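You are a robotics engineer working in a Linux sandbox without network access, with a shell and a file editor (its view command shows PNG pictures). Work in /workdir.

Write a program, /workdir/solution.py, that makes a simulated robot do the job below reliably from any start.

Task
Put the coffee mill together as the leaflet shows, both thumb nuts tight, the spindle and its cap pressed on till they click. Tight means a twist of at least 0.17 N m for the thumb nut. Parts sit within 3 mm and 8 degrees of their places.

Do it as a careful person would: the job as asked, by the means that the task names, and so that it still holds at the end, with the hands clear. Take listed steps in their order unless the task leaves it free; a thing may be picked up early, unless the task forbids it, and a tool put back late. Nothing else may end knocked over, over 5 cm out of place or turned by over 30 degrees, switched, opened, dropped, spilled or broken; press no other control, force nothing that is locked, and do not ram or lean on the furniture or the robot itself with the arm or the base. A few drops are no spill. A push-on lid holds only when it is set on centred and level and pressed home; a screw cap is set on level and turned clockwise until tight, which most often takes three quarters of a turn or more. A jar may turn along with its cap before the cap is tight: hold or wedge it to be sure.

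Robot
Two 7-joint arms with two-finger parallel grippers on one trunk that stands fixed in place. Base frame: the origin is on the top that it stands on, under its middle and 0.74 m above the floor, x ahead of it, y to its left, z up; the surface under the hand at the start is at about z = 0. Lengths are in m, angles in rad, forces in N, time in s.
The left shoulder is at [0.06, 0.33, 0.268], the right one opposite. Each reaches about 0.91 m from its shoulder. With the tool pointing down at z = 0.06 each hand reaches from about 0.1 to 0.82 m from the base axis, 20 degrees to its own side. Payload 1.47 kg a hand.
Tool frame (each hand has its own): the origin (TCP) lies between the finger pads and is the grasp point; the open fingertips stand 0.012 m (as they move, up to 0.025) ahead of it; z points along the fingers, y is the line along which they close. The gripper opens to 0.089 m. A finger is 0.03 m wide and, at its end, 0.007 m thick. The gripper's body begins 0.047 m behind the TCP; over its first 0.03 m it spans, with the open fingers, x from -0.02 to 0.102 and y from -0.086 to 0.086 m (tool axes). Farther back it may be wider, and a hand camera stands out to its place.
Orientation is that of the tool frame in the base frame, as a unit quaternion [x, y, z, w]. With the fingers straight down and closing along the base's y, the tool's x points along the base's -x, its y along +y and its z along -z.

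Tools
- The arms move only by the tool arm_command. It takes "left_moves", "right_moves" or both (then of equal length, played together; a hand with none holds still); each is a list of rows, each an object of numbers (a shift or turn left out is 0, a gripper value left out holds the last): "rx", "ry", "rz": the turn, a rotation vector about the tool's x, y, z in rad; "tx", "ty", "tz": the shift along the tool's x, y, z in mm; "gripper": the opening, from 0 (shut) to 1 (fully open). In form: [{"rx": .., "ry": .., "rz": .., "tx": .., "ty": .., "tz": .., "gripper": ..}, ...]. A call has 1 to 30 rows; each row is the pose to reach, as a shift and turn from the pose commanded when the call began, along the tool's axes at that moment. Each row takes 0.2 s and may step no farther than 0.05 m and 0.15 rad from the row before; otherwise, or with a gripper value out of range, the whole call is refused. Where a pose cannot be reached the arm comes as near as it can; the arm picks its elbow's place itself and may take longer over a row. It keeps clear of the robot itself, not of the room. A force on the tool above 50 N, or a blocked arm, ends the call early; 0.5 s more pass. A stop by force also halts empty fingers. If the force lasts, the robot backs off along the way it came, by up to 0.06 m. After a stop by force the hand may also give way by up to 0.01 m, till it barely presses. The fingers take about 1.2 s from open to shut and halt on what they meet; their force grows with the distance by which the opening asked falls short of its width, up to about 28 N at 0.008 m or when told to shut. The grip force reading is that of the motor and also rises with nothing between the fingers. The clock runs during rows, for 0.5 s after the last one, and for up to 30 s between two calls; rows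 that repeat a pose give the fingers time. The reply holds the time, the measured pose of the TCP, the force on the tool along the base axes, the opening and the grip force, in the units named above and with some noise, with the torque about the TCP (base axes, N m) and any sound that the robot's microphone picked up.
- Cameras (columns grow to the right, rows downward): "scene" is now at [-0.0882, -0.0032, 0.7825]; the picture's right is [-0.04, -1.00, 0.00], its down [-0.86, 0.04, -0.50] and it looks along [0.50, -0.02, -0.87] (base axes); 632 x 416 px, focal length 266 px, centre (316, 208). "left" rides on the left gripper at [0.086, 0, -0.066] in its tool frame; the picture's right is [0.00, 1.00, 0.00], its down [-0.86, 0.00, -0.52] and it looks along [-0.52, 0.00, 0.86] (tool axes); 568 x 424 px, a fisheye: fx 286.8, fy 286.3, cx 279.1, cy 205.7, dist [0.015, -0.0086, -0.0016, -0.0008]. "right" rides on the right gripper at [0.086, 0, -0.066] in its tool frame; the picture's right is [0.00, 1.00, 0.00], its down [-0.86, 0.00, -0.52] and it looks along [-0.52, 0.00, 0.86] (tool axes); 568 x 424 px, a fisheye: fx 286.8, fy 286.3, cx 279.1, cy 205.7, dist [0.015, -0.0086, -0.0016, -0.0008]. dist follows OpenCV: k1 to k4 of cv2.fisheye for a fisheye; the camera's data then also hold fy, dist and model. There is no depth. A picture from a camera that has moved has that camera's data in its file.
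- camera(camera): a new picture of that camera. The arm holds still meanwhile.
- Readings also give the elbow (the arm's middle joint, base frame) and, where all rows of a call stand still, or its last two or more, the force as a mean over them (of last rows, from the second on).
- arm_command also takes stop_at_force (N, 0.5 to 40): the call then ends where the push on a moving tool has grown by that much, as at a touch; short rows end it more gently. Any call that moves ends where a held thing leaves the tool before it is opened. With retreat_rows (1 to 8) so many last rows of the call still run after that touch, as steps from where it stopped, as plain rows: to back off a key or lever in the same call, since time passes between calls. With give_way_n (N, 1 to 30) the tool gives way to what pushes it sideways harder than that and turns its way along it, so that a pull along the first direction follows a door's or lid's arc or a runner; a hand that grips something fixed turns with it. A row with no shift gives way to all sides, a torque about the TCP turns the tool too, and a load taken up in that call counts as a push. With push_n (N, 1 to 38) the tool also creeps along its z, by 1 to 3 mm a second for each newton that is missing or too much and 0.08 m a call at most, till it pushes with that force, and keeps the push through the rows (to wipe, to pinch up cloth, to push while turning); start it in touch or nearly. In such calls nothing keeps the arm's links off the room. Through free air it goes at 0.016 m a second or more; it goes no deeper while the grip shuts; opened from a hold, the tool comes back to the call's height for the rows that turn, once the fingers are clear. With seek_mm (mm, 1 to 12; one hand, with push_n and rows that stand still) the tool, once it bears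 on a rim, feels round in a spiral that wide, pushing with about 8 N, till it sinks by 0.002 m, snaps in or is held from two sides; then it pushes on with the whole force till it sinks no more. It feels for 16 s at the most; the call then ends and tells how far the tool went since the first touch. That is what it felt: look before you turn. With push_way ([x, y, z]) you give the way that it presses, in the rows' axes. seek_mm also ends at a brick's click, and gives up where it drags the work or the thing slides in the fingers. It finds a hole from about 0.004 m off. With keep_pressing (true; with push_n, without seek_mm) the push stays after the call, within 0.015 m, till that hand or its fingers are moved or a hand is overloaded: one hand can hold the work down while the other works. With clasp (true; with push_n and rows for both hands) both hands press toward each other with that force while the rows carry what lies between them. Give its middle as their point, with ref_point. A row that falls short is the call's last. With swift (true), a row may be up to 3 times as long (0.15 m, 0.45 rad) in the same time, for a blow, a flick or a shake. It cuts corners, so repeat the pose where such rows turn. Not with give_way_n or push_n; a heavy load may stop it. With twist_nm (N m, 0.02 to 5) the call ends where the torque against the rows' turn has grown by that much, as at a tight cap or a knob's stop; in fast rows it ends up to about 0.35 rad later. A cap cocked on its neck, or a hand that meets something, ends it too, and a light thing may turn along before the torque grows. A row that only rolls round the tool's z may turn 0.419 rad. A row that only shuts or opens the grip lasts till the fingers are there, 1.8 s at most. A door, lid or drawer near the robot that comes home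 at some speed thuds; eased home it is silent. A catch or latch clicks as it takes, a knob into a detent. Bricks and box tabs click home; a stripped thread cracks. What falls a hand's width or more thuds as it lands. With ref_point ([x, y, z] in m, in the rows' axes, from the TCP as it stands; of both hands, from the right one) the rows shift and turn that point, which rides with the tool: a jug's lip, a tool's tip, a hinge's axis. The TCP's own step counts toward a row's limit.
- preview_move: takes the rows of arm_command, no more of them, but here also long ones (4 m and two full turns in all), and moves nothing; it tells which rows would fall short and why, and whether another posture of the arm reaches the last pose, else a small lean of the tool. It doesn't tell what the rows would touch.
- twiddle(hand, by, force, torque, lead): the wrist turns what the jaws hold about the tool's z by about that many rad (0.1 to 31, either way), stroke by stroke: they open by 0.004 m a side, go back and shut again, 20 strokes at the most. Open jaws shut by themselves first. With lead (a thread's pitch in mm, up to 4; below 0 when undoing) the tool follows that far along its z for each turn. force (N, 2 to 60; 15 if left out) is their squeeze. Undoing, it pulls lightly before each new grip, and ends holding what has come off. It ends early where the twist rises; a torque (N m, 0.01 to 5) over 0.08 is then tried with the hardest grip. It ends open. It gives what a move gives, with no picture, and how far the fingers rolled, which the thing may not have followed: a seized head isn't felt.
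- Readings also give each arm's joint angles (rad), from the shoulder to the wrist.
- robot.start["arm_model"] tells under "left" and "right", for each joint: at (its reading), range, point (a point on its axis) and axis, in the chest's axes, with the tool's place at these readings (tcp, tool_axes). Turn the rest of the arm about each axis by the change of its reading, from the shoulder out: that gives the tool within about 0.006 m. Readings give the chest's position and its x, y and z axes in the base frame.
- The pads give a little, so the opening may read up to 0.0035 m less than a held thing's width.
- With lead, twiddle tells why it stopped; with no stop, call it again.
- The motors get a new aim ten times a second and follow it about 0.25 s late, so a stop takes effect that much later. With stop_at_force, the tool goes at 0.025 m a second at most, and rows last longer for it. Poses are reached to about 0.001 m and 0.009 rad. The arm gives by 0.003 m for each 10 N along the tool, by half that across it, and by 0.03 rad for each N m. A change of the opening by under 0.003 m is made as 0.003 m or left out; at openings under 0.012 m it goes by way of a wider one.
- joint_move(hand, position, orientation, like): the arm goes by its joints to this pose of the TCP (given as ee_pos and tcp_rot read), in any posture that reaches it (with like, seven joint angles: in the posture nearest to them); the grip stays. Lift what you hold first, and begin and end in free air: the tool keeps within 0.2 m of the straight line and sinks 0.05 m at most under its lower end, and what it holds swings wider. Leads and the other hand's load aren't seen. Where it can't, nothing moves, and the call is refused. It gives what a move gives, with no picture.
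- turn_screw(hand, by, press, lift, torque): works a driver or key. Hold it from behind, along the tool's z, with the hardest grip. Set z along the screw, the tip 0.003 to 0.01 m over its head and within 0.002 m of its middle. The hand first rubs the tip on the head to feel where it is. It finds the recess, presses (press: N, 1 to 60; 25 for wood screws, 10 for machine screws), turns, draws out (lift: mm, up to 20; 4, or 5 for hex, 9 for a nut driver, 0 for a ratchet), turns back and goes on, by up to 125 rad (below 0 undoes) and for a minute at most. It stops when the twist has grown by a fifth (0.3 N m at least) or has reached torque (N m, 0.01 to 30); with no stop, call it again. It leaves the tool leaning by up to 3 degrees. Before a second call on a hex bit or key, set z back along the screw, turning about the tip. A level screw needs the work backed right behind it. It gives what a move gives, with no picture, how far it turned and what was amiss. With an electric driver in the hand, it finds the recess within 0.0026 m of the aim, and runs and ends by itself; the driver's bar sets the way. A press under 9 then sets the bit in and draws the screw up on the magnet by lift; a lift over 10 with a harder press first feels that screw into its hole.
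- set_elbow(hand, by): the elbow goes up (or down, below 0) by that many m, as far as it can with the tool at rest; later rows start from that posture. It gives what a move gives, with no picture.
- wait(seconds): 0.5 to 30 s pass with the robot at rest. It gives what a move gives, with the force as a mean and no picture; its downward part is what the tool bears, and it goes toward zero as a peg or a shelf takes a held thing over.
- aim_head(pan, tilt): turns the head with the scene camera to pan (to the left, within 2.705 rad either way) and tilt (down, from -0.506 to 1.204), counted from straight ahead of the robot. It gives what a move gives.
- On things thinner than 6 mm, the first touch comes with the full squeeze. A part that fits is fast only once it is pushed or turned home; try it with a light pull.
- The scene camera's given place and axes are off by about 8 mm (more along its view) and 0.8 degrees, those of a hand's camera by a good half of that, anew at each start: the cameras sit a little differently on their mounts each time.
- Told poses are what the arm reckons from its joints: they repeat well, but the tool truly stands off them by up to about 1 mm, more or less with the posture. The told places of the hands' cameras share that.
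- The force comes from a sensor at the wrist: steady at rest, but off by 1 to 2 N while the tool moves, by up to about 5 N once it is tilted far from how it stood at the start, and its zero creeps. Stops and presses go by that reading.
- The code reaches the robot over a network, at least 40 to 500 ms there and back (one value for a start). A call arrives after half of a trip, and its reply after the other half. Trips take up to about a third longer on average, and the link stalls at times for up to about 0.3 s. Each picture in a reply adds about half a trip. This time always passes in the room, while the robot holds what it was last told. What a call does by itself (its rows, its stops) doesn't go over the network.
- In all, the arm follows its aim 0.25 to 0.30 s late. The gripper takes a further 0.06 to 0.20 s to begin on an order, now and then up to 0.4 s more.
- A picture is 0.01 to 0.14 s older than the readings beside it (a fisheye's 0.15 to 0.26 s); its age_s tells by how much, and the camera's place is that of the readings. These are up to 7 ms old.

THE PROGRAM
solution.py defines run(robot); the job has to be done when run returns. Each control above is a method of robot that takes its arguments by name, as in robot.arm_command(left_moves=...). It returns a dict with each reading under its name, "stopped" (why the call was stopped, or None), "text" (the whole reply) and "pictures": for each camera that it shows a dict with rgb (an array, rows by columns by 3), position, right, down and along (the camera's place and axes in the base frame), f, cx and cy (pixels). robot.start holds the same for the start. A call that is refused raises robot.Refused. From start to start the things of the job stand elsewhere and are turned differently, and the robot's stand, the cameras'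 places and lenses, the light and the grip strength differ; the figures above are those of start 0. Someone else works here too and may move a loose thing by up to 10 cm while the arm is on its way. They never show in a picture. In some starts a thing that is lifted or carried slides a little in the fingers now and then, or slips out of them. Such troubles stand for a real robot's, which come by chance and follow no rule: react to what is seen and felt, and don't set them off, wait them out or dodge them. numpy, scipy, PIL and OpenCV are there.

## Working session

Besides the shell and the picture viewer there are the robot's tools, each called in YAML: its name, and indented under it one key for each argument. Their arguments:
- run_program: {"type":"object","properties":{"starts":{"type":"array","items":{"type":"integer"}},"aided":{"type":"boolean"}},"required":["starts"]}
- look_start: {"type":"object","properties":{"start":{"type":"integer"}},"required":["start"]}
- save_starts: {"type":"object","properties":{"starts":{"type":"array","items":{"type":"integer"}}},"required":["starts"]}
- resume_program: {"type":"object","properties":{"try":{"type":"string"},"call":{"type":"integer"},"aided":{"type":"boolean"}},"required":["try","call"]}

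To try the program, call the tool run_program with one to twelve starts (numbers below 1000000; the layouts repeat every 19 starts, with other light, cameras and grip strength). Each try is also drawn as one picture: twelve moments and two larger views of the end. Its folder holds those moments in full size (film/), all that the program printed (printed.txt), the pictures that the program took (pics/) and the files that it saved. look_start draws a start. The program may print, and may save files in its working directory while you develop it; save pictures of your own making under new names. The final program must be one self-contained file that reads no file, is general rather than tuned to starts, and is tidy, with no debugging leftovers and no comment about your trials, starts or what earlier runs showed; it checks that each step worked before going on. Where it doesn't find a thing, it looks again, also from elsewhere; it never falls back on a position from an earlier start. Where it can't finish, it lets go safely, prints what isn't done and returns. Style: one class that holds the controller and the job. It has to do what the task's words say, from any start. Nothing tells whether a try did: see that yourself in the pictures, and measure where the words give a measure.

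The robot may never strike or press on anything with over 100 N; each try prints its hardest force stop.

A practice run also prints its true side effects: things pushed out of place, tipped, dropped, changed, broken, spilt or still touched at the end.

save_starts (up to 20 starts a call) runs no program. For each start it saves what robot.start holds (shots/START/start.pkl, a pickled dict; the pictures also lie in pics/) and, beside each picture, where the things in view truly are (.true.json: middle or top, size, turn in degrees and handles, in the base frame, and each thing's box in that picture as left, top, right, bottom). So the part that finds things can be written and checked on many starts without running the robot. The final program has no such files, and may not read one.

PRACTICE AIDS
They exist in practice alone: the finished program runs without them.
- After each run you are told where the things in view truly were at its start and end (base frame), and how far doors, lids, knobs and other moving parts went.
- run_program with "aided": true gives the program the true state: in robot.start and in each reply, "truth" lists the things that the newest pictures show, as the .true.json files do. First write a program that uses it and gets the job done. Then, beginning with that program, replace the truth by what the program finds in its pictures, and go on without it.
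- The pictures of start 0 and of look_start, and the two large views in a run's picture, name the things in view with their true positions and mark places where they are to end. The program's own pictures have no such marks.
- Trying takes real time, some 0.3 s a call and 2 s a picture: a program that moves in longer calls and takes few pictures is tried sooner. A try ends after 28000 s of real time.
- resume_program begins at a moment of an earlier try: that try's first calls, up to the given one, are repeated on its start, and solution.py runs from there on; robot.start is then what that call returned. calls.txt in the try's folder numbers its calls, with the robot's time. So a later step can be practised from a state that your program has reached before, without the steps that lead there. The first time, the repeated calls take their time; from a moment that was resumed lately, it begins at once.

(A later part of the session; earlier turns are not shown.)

```bash
cd /workdir && cat src/l_work.py
```

```text
    # ------------------------------------------------------------ taking and setting down

    def locate(self, part, view):
        """Brings a part's pose up to date from the view before the grip; tells whether it is still there."""
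        thing, before = SHAPES[part.kind], part.pose
        about = 1e-4 if thing.round else 0.05
        if part.level:
            shifts = grid(7, 1)
            T = shifted(before, shifts[np.argmax(rating([view], part.kind, before, shifts, 1.0) - 0.01 * length(shifts))])
            part.pose = fit([view], thing, T, sliding(2, about), (3, 2)).pose
        else:
            part.pose = fit([view, *part.views], thing, before, [2, 2, 2, 0.1, 0.1, about], (3, 2)).pose
        score, off = rating([view], part.kind, part.pose)[0], step_between(before, part.pose)
        print("  located", part.kind, off[:3], round(score, 2), round(part.score, 2))
        return score > min(0.45, 0.45 * part.score) and length(off[:3]) < 3.5 and length(off[3:]) < 0.1

    def close_in(self, hand, goal):
        """Comes down to goal, slowly at the end; tells whether nothing was in the way."""
        return (self.glide(hand, shifted(goal, 30 * EZ)) and not self.follow(
            hand, [shifted(goal, h * EZ) for h in (25, 20, 15, 11, 7, 3.5, 0)], stop_at_force=6)["stopped"]
            or self.is_at(hand, goal, 1.5))

    def take(self, part, plan):
        hand, width = plan.hand, WAISTS[part.kind][0]
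        self.set_fingers(hand, plan.pick.opening)
        self.travel(hand, plan.pick.first, [plan.pick.goal])
        there = self.locate(part, self.look(hand))
        part.sure = False
        if not there:
            self.lose(part)
            raise Trouble("the " + part.kind + " is no longer where it was")
        goal = part.pose @ plan.pick.turn @ plan.grip.pose
        if not self.close_in(hand, goal):
            raise Trouble("something is in the way of the " + part.kind)
        self.set_fingers(hand, 0)
        off = step_between(goal, self.tool(hand))
        print("  grasp off", off[:3], "opening", round(self.opening(hand), 1), width)
        if not width - 4 < self.opening(hand) < width + 2.5:
            self.set_fingers(hand, plan.pick.opening)
            raise Trouble("the fingers did not close on the " + part.kind)
        self.lose(part)
        self.held[hand] = Record(kind=part.kind, hold=inverse(plan.grip.pose @ pose(off[:3] * [1, 0, 1])),
                                 exact=part.level, grip=plan.grip)
        if not self.glide(hand, shifted(self.tool(hand), 55 * EZ), pace=14):
            raise Trouble("the " + part.kind + " caught on something")

    def refit_hold(self, hand, view):
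        """Sees how the part truly sits between the fingers, where it may have slid or swung."""
        part, thing = self.held[hand], SHAPES[self.held[hand].kind]
        T, about = view.tool @ part.hold, 0.06 if part.kind == "crank" else 1e-4
        waist = pose(np.mean(WAISTS[part.kind][1:]) * EZ)
        near = fit([view], thing, T, [1.5, 0.7, 0.4, 1e-4, 0.008 if part.exact else 0.03, about], (4, 3, 2)).pose
        shifts = grid(9, 1)[:, [0, 2, 1]] @ T[:3, :3].T
        found = [near]
        for angle in np.array([0, -5, 5, -10, 10, -17, 17]) * DEG:
            swung = T @ waist @ spin(angle * EY) @ inverse(waist)
            found.append(shifted(swung, shifts[np.argmax(rating([view], part.kind, swung, shifts, 1.5))]))
        rough = max(found[1:], key=lambda F: rating([view], part.kind, F, blur=1.5)[0])
        far = fit([view], thing, rough, [3, 0.7, 3, 1e-4, 0.08, about], (4, 3, 2)).pose
        scores = [rating([view], part.kind, F)[0] for F in (near, far)]
        print("  in hand", *[step_between(T, F)[[0, 1, 2, 4, 5]] * [1, 1, 1, 57, 57] for F in (near, far)], np.array(scores))
        part.exact &= scores[1] < scores[0] + 0.08
        part.hold = inverse(view.tool) @ (far if scores[1] > scores[0] + 0.08 else near)

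    def height_over(self, hand, goal):
        return self.tool(hand)[2, 3] - goal[2, 3]

    def lower(self, hand, goal, force=4.0, beyond=3.0):
        """Goes straight down to goal and a little beyond, till it touches; gives the height left."""
        top = self.height_over(hand, goal) - 2
        heights = np.linspace(top, -beyond, int(np.clip((top + beyond) / 3, 2, 30)))
        self.follow(hand, [shifted(goal, h * EZ) for h in heights], stop_at_force=force)
        return self.height_over(hand, goal)

    def push_down(self, hand, force, rows=4, **options):
        way = self.tool(hand)[:3, :3].T @ -EZ
        return self.play(hand, [np.zeros(6)] * rows, push_n=force, push_way=way.tolist(), **options)

    def let_go(self, hand, opening, rise):
        self.held[hand] = None
        self.set_fingers(hand, opening)
        self.glide(hand, shifted(self.tool(hand), rise * EZ), pace=20)

    def set_down(self, hand, site, stance):
        """Puts the held part on a free spot."""
        part, T = self.held[hand], site.pose @ stance.turn
        self.travel(hand, stance.first, [stance.goal])
        self.refit_hold(hand, self.look(hand))
        self.lower(hand, T @ inverse(part.hold), 2.5, 5)
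        T = self.tool(hand) @ part.hold
        self.let_go(hand, stance.opening, 50)
        self.loose.append(Record(kind=part.kind, pose=T, score=0.0, views=[], level=False, sure=False))

    def put_away(self, hand):
        """Sets whatever a hand holds down on a free spot."""
        held = self.held[hand]
        part = Record(kind=held.kind, pose=self.tool(hand) @ held.hold)
        for spot in self.free_spots(part):
            site = self.rest_site(hand, part, spot, held.kind == "spindle" or held.grip.pose[2, 2] > 0)
            stance = self.stance(site, held.grip)
            if stance:
                return self.set_down(hand, site, stance)
        raise Trouble("no free spot for the " + held.kind)

    # ------------------------------------------------------------ fitting parts to the case

    def mill_solids(self, hand, view, without=()):
        """The parts on the case and in the hand, which may hide things from a view."""
        held = self.held[hand]
        solids = [s for o in self.mill(without)[1:] for s in o.solids]
        return solids + (placed(SHAPES[held.kind].solids, view.tool @ held.hold) if held else [])

    def refit_case(self, hand, view):
        found = fit([view], SHAPES["case"], self.case, sliding(2, 0.01), (4, 2, 2), self.mill_solids(hand, view))
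        print("  case", step_between(self.case, found.pose)[[0, 1, 5]] * [1, 1, 57], round(found.support, 2))
        if found.support < 0.22:
            self.case_in_doubt = True
            raise Trouble("the case is not where it was")
        self.case = found.pose

    def find_case_again(self):
        views = self.look_round(self.case[:3, 3] + 60 * EZ, 330, 22, 2)
        poses = [self.case @ spin(EZ * a * DEG) for a in range(-44, 45, 4)]
        rough = best_match(views, SHAPES["case"], poses, grid(110, 4), 1.5).pose
        self.case = fit(views, SHAPES["case"], rough, sliding(4, 0.05), (4, 3, 2)).pose
        self.case_in_doubt = False

    def thread_on(self, name, plan):
        """Brings the held part down onto its seat; gives the tool's pose at which it sits home."""
        hand, step = plan.hand, STEPS[name]
        entry = step.entry - step.pose[2, 3]
        slack = {"spindle": 3.5, "cap": 3.5}.get(name, 2.0)

        def goal():
            return self.seat(name) @ plan.place.turn @ inverse(self.held[hand].hold)

        self.travel(hand, shifted(goal(), (entry + 18) * EZ), [goal()])
        for _ in range(3):
            for again in (True, False):
                view, before = self.look(hand), goal()
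                self.refit_hold(hand, view)
                self.refit_case(hand, view)
                if not again or self.is_at(hand, shifted(goal(), (entry + 18) * EZ), 3.5):
                    break
                self.glide(hand, shifted(goal(), (entry + 18) * EZ))
            for heights in ((14, 10), (6.5, 3)):
                self.follow(hand, [shifted(goal(), (entry + h) * EZ) for h in heights])
            self.snapped = False
            left = self.lower(hand, goal(), beyond=3 if self.held[hand].exact else 7)
            print("  left", round(left, 1), self.force(hand))
            for _ in range(3):
                if left > slack and not self.snapped:
                    before = left
                    self.push_down(hand, 8, seek_mm=4)
                    left = self.height_over(hand, goal())
                    print("  sought", step_between(goal(), self.tool(hand))[:3], self.snapped)
                    if left > before - 1.5:
                        break
            if self.snapped or left <= slack + 2 * (not self.held[hand].exact):
                return goal()
            self.glide(hand, shifted(self.tool(hand), (entry + 18 - left) * EZ), pace=12)
        raise Trouble("the " + step.kind + " would not go on")

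    def check_seat(self, hand, name):
        """Sees that a part that was let go sits in its place."""
        step, seat, view = STEPS[name], self.seat(name), self.look(hand)
        others = placed(SHAPES["case"].solids, self.case) + self.mill_solids(hand, view, [name])
        about = 1e-4 if SHAPES[step.kind].round else 0.08
        found = fit([view], SHAPES[step.kind], seat, [0.7, 0.7, 2, 0.01, 0.01, about], (5, 3, 2), others)
        off = step_between(seat, found.pose)
        print("  seated", off[[0, 1, 2, 5]] * [1, 1, 1, 57], round(found.support, 2), found.count)
        self.built[name] = Record(kind=step.kind, pose=inverse(self.case) @ seat @ spin(off[5] * EZ))

    def press_home(self, hand, name, opening, rise):
        """Presses the spindle or its cap till it clicks: in the grip, or else with shut fingers from above."""
        for force in (10, 14, 18):
            if not self.snapped:
                self.push_down(hand, force)
        print("  pressed", self.snapped, self.force(hand))
        self.let_go(hand, opening, rise)
        if not self.snapped:
            top = pose(self.seat(name)[:3, 3] + SHAPES[name].hull[:, 2].max() * EZ, tool_axes(0))
            goals = [top @ spin(EZ * a * DEG) @ pose((0, 0, -tip_reach(0))) for a in range(0, 360, 30)]
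            self.built[name] = STEPS[name]
            hand, goal = self.easiest(hand, goals)
            self.rise(hand)
            self.set_fingers(hand, 0)
            self.travel(hand, shifted(goal, 30 * EZ), [goal])
            self.lower(hand, goal)
            for force in (20, 30):
                if not self.snapped:
                    self.push_down(hand, force, 6)
            print("  pressed on top", self.snapped, round(self.height_over(hand, goal), 1))
            self.glide(hand, shifted(self.tool(hand), 30 * EZ))
            self.set_fingers(hand, 50)
        return hand

    def easiest(self, first, goals):
        """The hand, first of all this one, and the goal that it reaches best from above."""
        for hand in sorted(HANDS, key=lambda h: h != first):
            obstacles = self.obstacles(hand)
            plans = [(self.posture(hand, [shifted(T, 60 * EZ), T], obstacles), T) for T in goals
                     if clearance(hand_body(40), [shifted(T, 30 * EZ)], obstacles, 5) >= 5]
            plans = [(plan.cost + 0.1 * length(plan.joints - self.joints(hand)), T) for plan, T in plans if plan]
            if plans:
                return hand, min(plans, key=lambda item: item[0])[1]
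        raise Trouble("no hand gets there")

    def screw(self, hand, name, turns):
        """Turns a thumb nut down its post by so many turns or till it is tight; tells whether it is."""
        nut = self.built[name]
        top = self.case @ nut.pose @ pose(5 * EZ, tool_axes(0)) @ pose((0, 0, -tip_reach(24)))
        hand, goal = self.easiest(hand, [top @ spin(EZ * a * DEG) for a in range(0, 360, 15)])
        self.set_fingers(hand, 38)
        self.travel(hand, shifted(goal, 45 * EZ), [goal])
        before = self.case
        self.refit_case(hand, self.look(hand))
        if not self.close_in(hand, self.case @ inverse(before) @ goal):
            raise Trouble("something is in the way of the thumb nut")
        self.set_fingers(hand, 0)
        if abs(self.opening(hand) - WAISTS["nut"][0]) > 3:
            del self.built[name]
            self.last_seen["nut"] = self.case[:3, 3]
            self.set_fingers(hand, 38)
            raise Trouble("the thumb nut is not on its post")
        angle, tight = 2 * np.pi * turns, False
        while angle > 0.2 and not tight:
            reply = self.call("twiddle", hand=hand, by=float(min(angle, 31)), torque=TIGHT, lead=PITCH)
            rolled = reply["fingers rolled"]
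            angle -= max(rolled, 1.0)
            nut.pose = shifted(nut.pose, -PITCH * rolled / (2 * np.pi) * EZ)
            tight = "torque asked" in str(reply["stopped"])
            print("  twiddled", name, rolled, reply["strokes"], reply["stopped"], round(nut.pose[2, 3], 2))
        self.let_go(hand, 38, 45)
        return tight

    def slide_drawer_in(self, plan):
        hand = plan.hand

        def goal(out, up):
            return self.drawer_at(out, up) @ plan.place.turn @ inverse(self.held[hand].hold)

        start = HALF_OUT + 55
        self.travel(hand, goal(start, 45), [goal(HALF_OUT, 0)])
        for _ in range(2):
            view = self.look(hand)
            self.refit_hold(hand, view)
            self.refit_case(hand, view)
            if not self.follow(hand, [goal(start, up) for up in (35, 25, 15, 8, 2.5)], stop_at_force=6)["stopped"]:
                self.follow(hand, [goal(out, 2.5) for out in np.linspace(start - 3, HALF_OUT, 14)], stop_at_force=5)
            print("  in", step_between(goal(HALF_OUT, 2.5), self.tool(hand))[:3], self.force(hand))
            if self.is_at(hand, goal(HALF_OUT, 2.5), 4):
                self.lower(hand, goal(HALF_OUT, 0), 3)
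                self.let_go(hand, plan.place.opening, 45)
                self.built["drawer"] = Record(kind="drawer", pose=inverse(self.case) @ self.drawer_at(HALF_OUT))
                return
            self.glide(hand, goal(start, max(2.5, self.height_over(hand, goal(start, 0)))), pace=10)
            self.glide(hand, goal(start, 45))
        raise Trouble("the drawer would not go in")

    def push_drawer_home(self, hand):
        """Pushes the drawer's knob with shut fingers till the drawer stops."""
        self.set_fingers(hand, 0)
        inward, axes = self.case[:3, 1], self.tool(hand)[:3, :3]
        points = hand_body(0).points @ axes.T
        height = 21 - points[:, 2].min()
        front = (points[points[:, 2] + height < 36] @ inward).max()

        def pusher(out, up=0.0):
            knob = apply(self.drawer_at(out), SHAPES["drawer"].hull[:, 0].min() * EX)
            return pose(knob * [1, 1, 0] - front * inward + (height + up) * EZ, axes)

        out = HALF_OUT + 9
        self.glide(hand, pusher(out, 45))
        self.follow(hand, [pusher(out, up) for up in (30, 15, 6, 0)], stop_at_force=6)
        for force in (4, 9):
            if out > 2.5:
                self.follow(hand, [pusher(o) for o in np.linspace(out - 3, -8, int(out / 3) + 3)], stop_at_force=force)
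                out = (pusher(0)[:3, 3] - self.tool(hand)[:3, 3]) @ inward
                print("  pushed", round(out, 1), self.force(hand))
        self.follow(hand, [pusher(out + 8, up) for up in (0, 25, 60)])
        self.built["drawer"] = STEPS["drawer"]
        if abs(out) > 4:
            raise Trouble("the drawer did not go home")

    # ------------------------------------------------------------ the job

    def advance(self, name):
        """Does the next thing that a step needs: a closer look, a part moved aside, or the fitting itself."""
        if self.case_in_doubt:
            self.find_case_again()
        part = self.fetch(name)
        if not part.sure:
            return self.inspect(part)
        part, plan, final = self.next_move(name, part)
        if not part.sure:
            return self.inspect(part)
        if plan is None:
            part.sure = False
            raise Trouble("no grip was found for the " + part.kind)
        print(name, "|", part.kind, final, plan.hand, plan.grip.lean, plan.grip.height, plan.grip.aside, round(plan.cost, 1))
        hand = self.busy = plan.hand
        self.take(part, plan)
        if not final:
            return self.set_down(hand, plan.site, plan.place)
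        if name == "drawer":
            self.slide_drawer_in(plan)
            return self.push_drawer_home(hand)
        self.thread_on(name, plan)
        rise = max(STEPS[name].entry - STEPS[name].pose[2, 3] + 10, 25)
        if name in ("spindle", "cap"):
            hand = self.press_home(hand, name, plan.place.opening, rise)
        else:
            self.let_go(hand, plan.place.opening, rise)
        self.check_seat(hand, name)

    def rise(self, hand):
        T = self.tool(hand)
        if T[2, 3] < 230:
            self.glide(hand, shifted(T, (230 - T[2, 3]) * EZ), pace=20)

    def recover(self):
        for hand in HANDS:
            self.rise(hand)
            if self.held[hand]:
                self.put_away(hand)

    def insist(self, work, done):
        """Repeats a piece of work till it is done, getting over troubles on the way."""
        self.setbacks = dict.fromkeys(HANDS, 0)
        troubles = []
        for _ in range(20):
            if done():
                return
            try:
                if troubles and troubles[-1]:
                    self.recover()
                    troubles.append(None)
                work()
            except Trouble as trouble:
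                print("  TROUBLE", trouble, self.now["time_s"])
                self.setbacks[self.busy] += "way for" in str(trouble) or "met" in str(trouble)
                troubles.append(trouble)
                if sum(map(bool, troubles)) > 6:
                    raise
        raise Trouble("too many tries")

    def do_step(self, name):
        self.insist(lambda: self.advance(name), lambda: name in self.built)
        if name == "first nut":
            self.screw(self.busy, name, THREAD_TURNS - 0.6)
        if name == "second nut":
            for nut, turns in ((name, THREAD_TURNS + 2), ("first nut", 2), (name, 1)):
                self.screw(self.busy, nut, turns)
```

```bash
cd /workdir && cat v/p1.txt | cut -c1-600; cat t_plan.py; cat tl.py; nproc; free -g
```

```text
0 35 []
1 64 ['**grip:grip NONE**']
2 263 ['drawer:drawer l 45 4.8', 'cone:ring>aside l 0 0.6', 'cone:spring>aside l 0 0.8', 'cone:spring>aside l 0 0.9', 'cone:spring>aside l 0 0.9', 'cone:spring>aside l 0 0.9', 'cone:spring>aside l 0 0.9']
3 54 []
4 56 []
5 34 []
from devrun import *
import sys
S=load_shots('runs/013_start0')
LEAF={0:(600,-50)}
for s in map(int,sys.argv[1:]):
    m=MillAssembler(Fake(S[0]['now'])); lf=[t['centre'] for t in LAY[s] if 'leaflet' in t['name']]
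    lf=np.array(lf[0])*1000 if lf else np.array([610,0,0])
    m.place_room(pose((lf[0]-275,lf[1],0)),pose((lf[0]-94,lf[1],0))); truth_world(m,s); m.case=truth_pose(lay(s,'case')[0]); out=[]; t0=time.time()
    for p in m.loose:
        p.level=True; p.sure=True
        if p.tilt>60: p.pose=pose(middle_of(p),turn(EY*p.tilt*DEG))@pose(-SHAPES[p.kind].middle)
    for name,st in STEPS.items():
        for k in range(6):
            part=[p for p in m.loose if p.kind==st.kind][0]
            mv,p,final=m.next_move(name,part)
            if not p: out.append(f'**{name}:{mv.kind} NONE**'); break
            if not final or p.cost>3.2: out.append(f"{name}:{mv.kind}{'' if final else '>aside'} {p.hand[0]} {p.grip.lean} {p.cost:.1f}")
            if final: break
            mv.pose=shifted(p.site.pose@p.place.turn,-3*EZ)
        m.loose=[p for p in m.loose if p is not part]; m.built[name]=Record(kind=st.kind,pose=st.pose)
    print(s,round(time.time()-t0),out,flush=True)
import json,glob,collections
T={}
for s in range(19):
    th={}
    for c in ['scene','left','right']:
        for t in json.load(open(f'shots/{s}/pics/000_{c}.true.json'))['things']:
            th[(t['name'],tuple(t['centre']))]=t
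    T[s]=list(th.values())
by=collections.defaultdict(list)
for s in T:
    for t in T[s]: by[t['name']].append((s,t))
for n in by:
    print('==',n, by[n][0][1]['size'])
    print('  '+' | '.join(f"{s}:{t['centre'][0]:.3f},{t['centre'][1]:.3f},z{t['foot_top_z'][0]*1000:.0f},y{t['yaw']:.0f}"+(f",T{t['tilt']}" if t['tilt'] else '') for s,t in by[n]))
    print('  keys',set(k for s,t in by[n] for k in t), set(tuple(t['size']) for s,t in by[n]))
2
               total        used        free      shared  buff/cache   available
Mem:               3           0           3           0           0           3
Swap:              0           0           0
```

run_program:
  starts: [0,3]
  aided: true

```text
start 0: the program ran to its end; ended at 1143 s after 445 calls; force stops 0; side effects: none; picture: runs/017_start0/film.png
truly, at the start (base frame, m): coffee mill case middle [0.284, -0.033, 0.072], turned -100.0 degrees; grounds box middle [0.286, 0.11, 0.027], turned -116.0 degrees; cone burr middle [0.441, 0.22, 0.02], turned 150.0 degrees; ring burr middle [0.452, 0.311, 0.02], turned 108.0 degrees; burr spring middle [0.394, 0.229, 0.019], turned -29.0 degrees; thrust washer middle [0.31, 0.2, 0.018], turned -90.0 degrees; copper hopper middle [0.18, 0.239, 0.025], turned -135.0 degrees; bridge bar middle [0.46, -0.25, 0.02], turned -90.0 degrees; grind collar middle [0.461, -0.463, 0.009], turned 127.0 degrees; crank arm middle [0.47, -0.373, 0.021], turned 89.0 degrees; crank grip middle [0.224, -0.293, 0.018], turned 90.0 degrees; mill spindle middle [0.46, 0.115, 0.063], turned -90.0 degrees; thumb nut middle [0.632, -0.347, 0.007], turned 39.0 degrees; thumb nut middle [0.35, -0.366, 0.015], turned 177.0 degrees; spindle cap middle [0.358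, -0.281, 0.016], turned -89.0 degrees; blue crank board middle [0.38, -0.295, 0.01], turned -90.0 degrees
truly, at the end (base frame, m): coffee mill case middle [0.284, -0.033, 0.072], turned -100.0 degrees; grounds box middle [0.264, -0.029, 0.031], turned -100.0 degrees; cone burr middle [0.284, -0.032, 0.084], turned -40.0 degrees; ring burr middle [0.284, -0.033, 0.072], turned -156.0 degrees; thrust washer middle [0.284, -0.033, 0.103], turned -10.0 degrees; copper hopper middle [0.284, -0.032, 0.097], turned -40.0 degrees; bridge bar middle [0.283, -0.033, 0.126], turned 80.0 degrees; grind collar middle [0.284, -0.032, 0.138], turned -63.0 degrees; crank arm middle [0.278, -0.069, 0.159], turned -99.0 degrees; crank grip middle [0.271, -0.108, 0.167], turned -57.0 degrees; thumb nut middle [0.277, -0.076, 0.136], turned -10.0 degrees; thumb nut middle [0.292, 0.01, 0.136], turned 140.0 degrees; spindle cap middle [0.284, -0.033, 0.169], turned -52.0 degrees
all done cpu 67

start 3: the program ran to its end; ended at 1160 s after 471 calls; force stops 0; side effects: none; picture: runs/017_start3/film.png
truly, at the start (base frame, m): coffee mill case middle [0.34, 0.014, 0.072], turned 88.0 degrees; grounds box middle [0.556, 0.381, 0.019], turned -58.0 degrees; cone burr middle [0.402, 0.112, 0.017], turned 95.0 degrees; ring burr middle [0.184, 0.129, 0.012], turned -95.0 degrees; burr spring middle [0.364, 0.217, 0.019], turned 134.0 degrees; thrust washer middle [0.31, 0.25, 0.018], turned -90.0 degrees; copper hopper middle [0.199, 0.271, 0.025], turned 43.0 degrees; bridge bar middle [0.46, -0.2, 0.02], turned -90.0 degrees; grind collar middle [0.388, -0.451, 0.009], turned -147.0 degrees; crank arm middle [0.361, -0.164, 0.021], turned -121.0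 degrees; crank grip middle [0.186, -0.109, 0.018], turned -114.0 degrees; mill spindle middle [0.46, 0.165, 0.063], turned -90.0 degrees; thumb nut middle [0.365, -0.362, 0.015], turned 101.0 degrees; thumb nut middle [0.204, -0.232, 0.007], turned -86.0 degrees; spindle cap middle [0.358, -0.253, 0.016], turned 29.0 degrees; blue crank board middle [0.38, -0.245, 0.01], turned -90.0 degrees
truly, at the end (base frame, m): coffee mill case middle [0.34, 0.014, 0.072], turned 88.0 degrees; grounds box middle [0.36, 0.013, 0.031], turned 89.0 degrees; cone burr middle [0.34, 0.014, 0.084], turned -146.0 degrees; ring burr middle [0.341, 0.014, 0.072], turned -22.0 degrees; burr spring middle [0.339, 0.015, 0.107], turned -104.0 degrees; copper hopper middle [0.34, 0.014, 0.097], turned 27.0 degrees; bridge bar middle [0.339, 0.015, 0.126], turned 88.0 degrees; grind collar middle [0.339, 0.016, 0.138], turned 98.0 degrees; crank arm middle [0.339, 0.053, 0.158], turned 89.0 degrees; crank grip middle [0.34, 0.092, 0.164], turned -151.0 degrees; thumb nut middle [0.341, 0.058, 0.136], turned 172.0 degrees; thumb nut middle [0.339, -0.03, 0.136], turned 92.0 degrees; spindle cap middle [0.339, 0.016, 0.17], turned 170.0 degrees
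all done cpu 82
```

```bash
cd /workdir && grep -v -E '^[0-9]+ (t=|camera)' runs/017_start0/log.txt | cut -c1-220; echo; grep -v -E '^[0-9]+ (t=|camera)' runs/017_start3/log.txt | cut -c1-220
```

```text
  room table [-6.93  7.17  0.55] [324.57 -53.92] 0.34
  room leaflet [-12.09   4.72   0.43] [507.23 -49.11] 0.63
  opening -0.04 6.5 11.26
  opening -0.44 6.4 11.41
  known [('spring', 0.71, 0)] missing []
--- checkpoint drawer after call 69 t 127.2
drawer | drawer True left 0 16 0 0.9
  located drawer [-0.54 -1.14  0.  ] 0.86 0.82
  grasp off [-0.26  0.06  0.16] opening 56.5 56.3
  in hand [-0.12 -0.7   0.34  0.52 -0.  ] [ 0.67 -0.72 -0.9  -0.61 -0.  ] [0.81 0.75]
  case [0.57 0.38 0.16] 0.58
  in [-49.9    0.24  -0.99] [-0.9  0.2 -0.4]
  in hand [-0.31  0.02 -0.08  0.26 -0.  ] [-0.46  0.04 -0.14  0.4   0.  ] [0.8  0.79]
  case [-0.11  0.1  -0.  ] 0.54
  in [-0.19  0.35  0.03] [-0.4  0.3 -2.1]
  pushed 0.5 [-0.8  0.4  0. ]
--- checkpoint spindle after call 99 t 195.7
spindle | spindle True left 0 64 0 0.4
  located spindle [-0.06  0.25 -0.  ] 0.67 0.54
  grasp off [-0.65 -0.11  0.57] opening 8.0 8
  in hand [-1.2  -0.9   0.01 -0.    0.  ] [-13.98  -0.48   5.39   4.44  -0.  ] [0.61 0.62]
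  case [-0.63 -0.32  0.05] 0.47
  left 1.3 [0.1 0.8 0.6]
  pressed True [-1.   5.7 16.9]
  seated [-0.02 -0.17  0.29  0.  ] 0.61 118
--- checkpoint cone after call 124 t 234.5
cone | cone True left 14 15 10 2.1
  located cone [-2.26 -0.79 -0.  ] 0.87 0.95
  grasp off [-0.75  0.24 -0.29] opening 18.7 18.4
  in hand [-0.62 -0.54  0.08 -0.05 -0.  ] [-0.66 -0.54  0.04 -0.21  0.  ] [0.97 0.97]
  case [ 0.5  -0.1   0.04] 0.54
  left 0.1 [-0.2  0.9  0.6]
  seated [ 0.07 -0.27 -0.01  0.  ] 0.43 126
--- checkpoint ring after call 146 t 277.9
ring | ring True left 14 14.8 10 2.7
  located ring [ 0.17 -0.04 -0.  ] 0.94 0.94
  grasp off [ 0.51 -0.27 -0.16] opening 47.3 47.6
  in hand [-0.3  -0.52 -0.19 -0.42  0.  ] [-0.56 -0.53 -0.78 -1.32  0.  ] [0.9  0.93]
  case [-0.02  0.36  0.15] 0.43
  left 10.2 [1.4 0.6 0.1]
  sought [-0.98  0.8  -0.61] False
  seated [-0.34 -0.57 -0.65 -0.  ] 0.7 155
--- checkpoint spring after call 166 t 327.2
  inspected [('spring', 0.81, 0), ('spring', 0.81, 0), ('spring', 0.44, 28)]
spring | spring True left 0 7 0 0.7
  located spring [-1.25 -0.28 -0.  ] 0.79 0.81
  grasp off [-0.57  0.56 -0.34] opening 14.5 14
  in hand [ 0.76 -1.02 -0.06  0.08 -0.  ] [-9.25 -0.26 -8.48 -4.06  0.  ] [0.7  0.81]
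  case [ 0.07 -0.09 -0.24] 0.63
  in hand [-0.7  -0.02  0.09  0.68  0.  ] [-1.45 -0.09  0.29  9.24  0.  ] [0.85 0.92]
  case [ 0.28 -0.08 -0.07] 0.59
  left 40.2 [ 0.5 -3.2 -0.7]
  sought [ 9.06  3.09 15.9 ] False
  seated [-0.16  0.29 -0.18 -0.  ] 0.21 82
--- checkpoint washer after call 200 t 395.8
washer | washer True left 0 -3 0 1.4
  located washer [ 0.62  0.59 -0.  ] 1.13 0.99
  grasp off [-0.26  0.22 -0.37] opening 22.7 23.6
  in hand [-0.15 -0.67 -0.08 -0.1  -0.  ] [-6.11 -0.41 -6.1   8.09 -0.  ] [1.   1.02]
  case [-0.84 -0.28  0.1 ] 0.43
  left 51.0 [-0.7  0.5  0.4]
  sought [-0.77  0.18 10.28] False
  seated [-0.1   0.04  0.44 -0.  ] 0.2 89
--- checkpoint hopper after call 223 t 452.6
hopper | hopper True right 0 35 0 1.1
  located hopper [-0.99  0.1   0.  ] 1.01 0.89
  grasp off [ 0.29 -0.2  -0.61] opening 59.5 60.2
  in hand [-0.18 -0.16  0.65  0.57  0.  ] [-0.17 -0.17  0.87  0.74  0.  ] [0.88 0.88]
  case [ 0.77  0.01 -0.26] 0.47
  left 0.5 [-0.4 -0.1  0.9]
  seated [-0.55 -0.46 -0.23 -0.  ] 0.65 266
--- checkpoint bridge after call 245 t 500.1
bridge | bridge True right 0 -3 0 1.4
  located bridge [-1.33 -0.52 -0.  ] 1.1 0.94
  grasp off [-0.82  0.54  0.02] opening 24.0 24
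  in hand [ 0.25 -0.22  0.4   0.13 -0.  ] [ 0.48 -0.23  0.73 -0.02 -0.  ] [0.94 0.94]
  case [-0.38 -0.24 -0.03] 0.46
  left 1.9 [ 1.2 -0.2 -1.1]
  seated [ 0.57 -0.1   0.51  0.19] 0.68 184
--- checkpoint first nut after call 265 t 531.4
first nut | nut True right 0 2.5 0 1.0
  located nut [ 0.21 -0.24  0.  ] 1.13 1.1
  grasp off [-0.4   0.21  0.51] opening 24.5 24.2
  in hand [-0.6  -0.16  0.13  0.03 -0.  ] [-0.56 -0.17  0.21  0.17 -0.  ] [0.96 0.96]
  case [-0.68 -0.25  0.39] 0.48
  left 0.1 [-0.1 -0.3  0.7]
  seated [ 0.13  0.19 -0.01 -0.  ] 0.71 105
  case [-0.07  0.52 -0.06] 0.49
  twiddled first nut 16.232 6 None 132.62
  twiddled first nut 15.708 6 None 130.12
  twiddled first nut 1.99 2 None 129.8
--- checkpoint second nut after call 301 t 719.6
second nut | nut True right 0 1 0 0.6
  located nut [-1.64  1.23  0.  ] 1.08 0.93
  grasp off [-0.11 -0.29  0.41] opening 23.5 24.2
  in hand [-0.39 -0.22  0.03  0.04  0.  ] [-0.28 -0.22  0.15  0.09 -0.  ] [1.05 1.05]
  case [-0.19 -0.13 -0.23] 0.44
  left 0.1 [-0.5 -0.1  1.1]
  seated [0.54 0.06 0.19 0.  ] 0.67 105
  case [-0.03  0.46  0.03] 0.46
  twiddled second nut 16.93 6 None 132.51
  twiddled second nut 15.533 6 None 130.03
  twiddled second nut 5.934 4 the twist at the wrist rose to the torque asked for 129.09
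  case [ 0.4  -0.03  0.12] 0.53
  twiddled first nut 3.77 4 the twist at the wrist rose to the torque asked for 129.2
  case [ 0.94 -0.02 -0.17] 0.53
  twiddled second nut 1.047 2 the twist at the wrist rose to the torque asked for 128.92
--- checkpoint collar after call 359 t 1003.1
collar | collar True right 0 0 0 0.6
  located collar [ 0.18  0.59 -0.  ] 1.03 1.06
  grasp off [ 0.42 -0.74 -0.62] opening 28.8 29.8
  in hand [-1.21 -0.26 -0.31 -0.2   0.  ] [-1.91 -0.16 -0.97 -1.28 -0.  ] [0.88 0.92]
  case [-0.6  -0.48  0.03] 0.48
  left 38.7 [-0.4 -0.4  1.1]
  sought [-1.07 -0.13  0.5 ] False
  seated [-0.01  0.04 -0.17  0.  ] 0.57 126
--- checkpoint crank after call 379 t 1035.2
crank | crank True right 0 2.8000000000000007 0 1.1
  located crank [ 0.93 -0.25 -0.  ] 1.06 0.97
  grasp off [ 0.16 -0.1  -0.41] opening 19.2 19.8
  in hand [ 0.48 -0.03  0.19 -0.31  0.57] [-1.   -0.19  1.49  0.09  0.67] [0.94 0.94]
  case [0.61 0.01 0.11] 0.49
  left 0.2 [-0.5 -0.3  1.1]
  seated [-0.11  0.57  1.37 -0.45] 0.5 248
--- checkpoint cap after call 400 t 1065.9
cap | cap True right 0 4 0 1.1
  located cap [-0.44  0.26 -0.  ] 1.09 0.92
  grasp off [ 0.01  0.33 -0.7 ] opening 16.8 17.1
  in hand [-0.37 -0.28 -0.02  0.17  0.  ] [-1.13 -0.29 -0.16  2.6  -0.  ] [0.87 0.89]
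  case [-0.49  0.15 -0.08] 0.55
  left 7.9 [-0.3  0.   0.3]
  sought [-0.66 -0.02  0.12] True
  pressed True [-0.8 -0.2  1.4]
  seated [ 0.17 -0.12  0.63  0.  ] 0.7 115
--- checkpoint grip after call 422 t 1098.0
grip | grip True left 9 19 0 1.7
  located grip [ 0.96 -1.   -0.  ] 0.92 0.83
  grasp off [ 0.42  0.05 -0.07] opening 24.8 24.5
  in hand [ 0.18 -0.62 -0.17 -0.05 -0.  ] [-0.07 -0.61 -0.48 -0.41  0.  ] [0.8 0.8]
  case [-0.86  0.8   0.  ] 0.52
  left -3.2 [-1.3 -0.3  0.4]
  seated [ 0.53  0.02 -3.78  0.  ] 0.5 205

  room table [ 4.9  -0.31 -1.24] [325.03   5.34] 0.39
  room leaflet [-26.77 -14.25  -0.07] [505.48  -0.38] 0.65
  opening -0.64 6.4 10.78
  opening -0.02 7.9 10.7
  known [('nut', 1.01, 13), ('cone', 0.74, 26), ('spring', 0.54, 0)] missing []
--- checkpoint drawer after call 68 t 123.7
drawer | drawer True left 0 16 0 0.7
  located drawer [-0.93  0.2   0.  ] 0.02 0.78
  TROUBLE the drawer is no longer where it was 152.8
  known [('nut', 1.01, 13), ('cone', 0.74, 26), ('spring', 0.54, 0)] missing []
drawer | drawer True left 0 16 0 0.7
  located drawer [-1.25 -0.56  0.  ] 0.78 0.89
  grasp off [ 0.03 -0.25 -0.14] opening 56.3 56.3
  in hand [ 0.69 -0.53  0.34  0.45  0.  ] [ 1.59 -0.41  0.9   0.02  0.  ] [0.68 0.7 ]
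  case [ 1.16  0.47 -0.2 ] 0.63
  in [-0.86 -0.22 -0.25] [ 0.8  0.3 -3. ]
  pushed 0.1 [0.5 0.4 0.1]
--- checkpoint spindle after call 103 t 212.7
spindle | spindle True left 0 64 0 0.4
  located spindle [-0.03  0.14  0.  ] 0.57 0.56
  grasp off [ 0.1   0.22 -1.03] opening 8.0 8
  in hand [-0.21 -0.18  0.08 -0.08  0.  ] [-9.81 -0.41 -6.2  -1.73  0.  ] [0.68 0.73]
  case [-0.96  0.58  0.22] 0.58
  left 1.2 [-0.5  0.2  0.6]
  pressed True [-5.2  5.4 17.4]
  seated [-0.09 -0.27  0.75  0.  ] 0.62 119
--- checkpoint cone after call 128 t 249.9
  inspected [('cone', 0.77, 27), ('cone', 0.49, 10), ('cone', 0.77, 27)]
cone | cone True left 14 15 10 2.0
  located cone [ 0.04  0.14 -0.06] 0.79 0.77
  grasp off [-0.31 -0.1  -0.37] opening 18.5 18.4
  in hand [ 0.06 -0.55 -0.07 -0.8  -0.  ] [-1.79 -0.47 -1.05 -0.74  0.  ] [0.89 0.9 ]
  case [0.34 0.2  0.02] 0.41
  left 10.6 [ 1.8  0.1 -1.5]
  sought [-1.3   0.92  0.05] False
  seated [ 0.08 -0.2   1.06 -0.  ] 0.4 136
--- checkpoint ring after call 162 t 316.7
ring | ring True left 19 16.8 10 2.8
  located ring [-0.27  0.09  0.  ] 0.91 0.89
  grasp off [-0.09 -0.55  0.3 ] opening 47.9 47.6
  in hand [-0.26 -0.26 -0.05 -0.27  0.  ] [-0.66 -0.46 -0.87 -1.53  0.  ] [0.85 0.94]
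  case [-0.48 -0.09 -0.13] 0.57
  left 0.5 [-0.4  0.6  0.3]
  seated [-0.22 -0.5  -1.04  0.  ] 0.71 144
--- checkpoint spring after call 183 t 366.1
  inspected [('spring', 0.83, 0), ('spring', 0.82, 0), ('spring', 0.38, 95)]
spring | spring True left 0 7 0 0.7
  located spring [ 0.16 -0.76  0.  ] 0.81 0.83
  grasp off [ 0.78  0.14 -0.44] opening 14.3 14
  in hand [ 0.75  0.26  0.01  0.01 -0.  ] [ 4.75  0.13  1.26 -5.68 -0.  ] [0.67 0.58]
  case [ 0.31 -0.49 -0.02] 0.62
  left 74.2 [0.1 0.5 0.3]
  sought [2.15 0.32 0.19] False
  seated [-0.3  -0.79 -1.89 -0.  ] 0.53 65
--- checkpoint washer after call 213 t 419.4
washer | washer True right 0 -3 0 1.4
  located washer [-1.4   0.91  0.  ] 1.03 0.92
  grasp off [-0.61 -0.38 -0.67] opening 23.4 23.6
  in hand [-0.95 -0.72 -0.16 -0.21  0.  ] [-7.61 -0.59 -6.83  7.16  0.  ] [0.91 0.92]
  case [-0.05 -1.29 -0.13] 0.52
  left 51.0 [-0.2 -0.8  0.8]
  sought [-1.48  0.15  0.56] False
  seated [ 0.22 -0.14  1.2  -0.  ] 0.56 89
--- checkpoint hopper after call 234 t 459.5
hopper | hopper True right 9 35 0 1.7
  located hopper [0.63 0.06 0.  ] 0.95 0.87
  grasp off [ 0.03 -0.33 -0.37] opening 59.2 60.2
  in hand [-0.62 -0.75  0.15  0.31 -0.  ] [-0.73 -0.74  0.17  0.43 -0.  ] [0.86 0.87]
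  case [-0.25  0.54  0.2 ] 0.52
  left 0.2 [-0.3 -0.3  0.8]
  seated [ 0.29 -0.76  0.21 -0.  ] 0.61 252
--- checkpoint bridge after call 254 t 502.7
bridge | bridge True right 0 -3 0 1.3
  located bridge [-0.39  0.44 -0.  ] 1.04 0.84
  grasp off [-0.32 -0.11  0.22] opening 24.1 24
  in hand [-0.29 -0.76 -0.05  0.21 -0.  ] [-0.48 -0.75 -0.37  0.53 -0.  ] [0.84 0.84]
  case [-0.18 -0.44 -0.07] 0.49
  left -0.3 [-0.3 -0.6  0.3]
  seated [-0.15  0.77  0.22 -0.06] 0.57 186
--- checkpoint first nut after call 274 t 533.5
first nut | nut True left 0 1 0 1.0
  located nut [0.23 0.33 0.  ] 0.99 0.99
  grasp off [-0.46 -0.18  0.71] opening 24.1 24.2
  in hand [-0.53 -0.71 -0.11 -0.1   0.  ] [-1.35 -0.67 -1.   -0.2  -0.  ] [0.89 0.91]
  case [ 0.47  1.06 -0.03] 0.47
  left -0.1 [0.2 0.1 0.2]
  seated [-0.04 -0.43  0.66 -0.  ] 0.64 105
  case [ 0.05  0.48 -0.15] 0.52
  twiddled first nut 20.769 7 None 131.89
  twiddled first nut 13.16 6 None 129.8
--- checkpoint second nut after call 307 t 706.5
  inspected [('nut', 0.97, 0), ('nut', 0.94, 3), ('nut', 0.98, 4)]
second nut | nut True right 0 4 0 0.9
  located nut [ 0.2  -0.02  0.03] 0.97 0.98
  grasp off [ 0.63  0.74 -0.35] opening 24.8 24.2
  in hand [-0.3  -0.71 -0.17 -1.45 -0.  ] [-0.63 -0.69 -0.74 -2.65  0.  ] [0.92 0.94]
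  case [-0.36 -0.94  0.09] 0.57
  left 0.4 [ 0.3 -0.1  0.4]
  seated [0.6  0.02 0.13 0.  ] 0.54 106
  case [0.19 0.16 0.15] 0.59
  twiddled second nut 20.246 7 None 131.98
  twiddled second nut 15.708 6 None 129.48
  twiddled second nut 2.304 3 the twist at the wrist rose to the torque asked for 129.11
  case [-0.26 -0.88  0.06] 0.54
  twiddled first nut 2.059 4 it turns too hard, or the strokes slip, at about 0.23 N m 129.47
  twiddled first nut 0.663 2 the twist at the wrist rose to the torque asked for 129.37
  case [ 0.39 -0.02  0.02] 0.58
  twiddled second nut 0.017 2 the twist at the wrist rose to the torque asked for 129.11
--- checkpoint collar after call 376 t 996.3
collar | collar True right 0 2.6000000000000014 0 0.7
  located collar [ 0.59 -0.28 -0.  ] 0.91 1.1
  grasp off [ 0.25 -0.07  0.68] opening 29.7 29.8
  in hand [-1.22 -0.71 -0.15 -0.29  0.  ] [-2.18 -0.79 -1.59 -1.61 -0.  ] [0.87 0.96]
  case [-0.18  0.38  0.22] 0.52
  in hand [ 0.02 -0.04 -0.02 -0.16 -0.  ] [-0.18 -0.02 -0.22 -0.13 -0.  ] [0.95 0.95]
  case [ 0.07  0.02 -0.22] 0.53
  left 39.2 [ 0.2 -0.4  0.4]
  sought [-2.94  0.91  1.31] False
  seated [-0.05  0.68 -0.24  0.  ] 0.45 123
--- checkpoint crank after call 401 t 1036.6
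crank | crank True right 0 2.8000000000000007 0 1.2
  located crank [ 0.49 -0.2  -0.  ] 1.0 0.85
  grasp off [-0.29  0.47  0.09] opening 19.2 19.8
  in hand [-0.8  -0.97 -0.1  -0.09  0.46] [-0.73 -0.86 -0.21 -0.85  0.33] [0.98 1.  ]
  case [-0.16  0.43 -0.29] 0.46
  left 0.1 [ 0.7 -0.6  0.5]
  seated [-0.04 -0.35  1.68  0.23] 0.62 244
--- checkpoint cap after call 423 t 1068.2
cap | cap True right 0 4 0 1.0
  located cap [-0.21 -0.06 -0.  ] 1.05 0.86
  grasp off [0.3  0.21 0.1 ] opening 16.8 17.1
  in hand [ 0.13 -0.89 -0.11  0.08  0.  ] [-0.33 -0.9  -0.39  0.8   0.  ] [0.92 0.92]
  case [-0.17 -0.4   0.18] 0.49
  left 1.5 [-0.3 -1.1  0.7]
  pressed True [-3.3 -4.9  9.8]
  seated [-0.18 -0.32  0.11  0.  ] 0.55 115
--- checkpoint grip after call 445 t 1099.6
grip | grip True left 0 19 0 1.1
  located grip [ 0.11 -0.15 -0.  ] 0.74 0.74
  grasp off [-0.4   0.49 -0.1 ] opening 24.5 24.5
  in hand [-0.13 -0.65 -0.08 -0.31 -0.  ] [-0.17 -0.64 -0.32 -0.7  -0.  ] [0.93 0.94]
  case [ 0.66  1.99 -0.32] 0.61
  left 14.3 [ 0.2 -2.9 -0.9]
  sought [ 3.16 -4.13  8.17] False
  seated [ 0.63  0.17 -4.24  0.  ] 0.28 180
```

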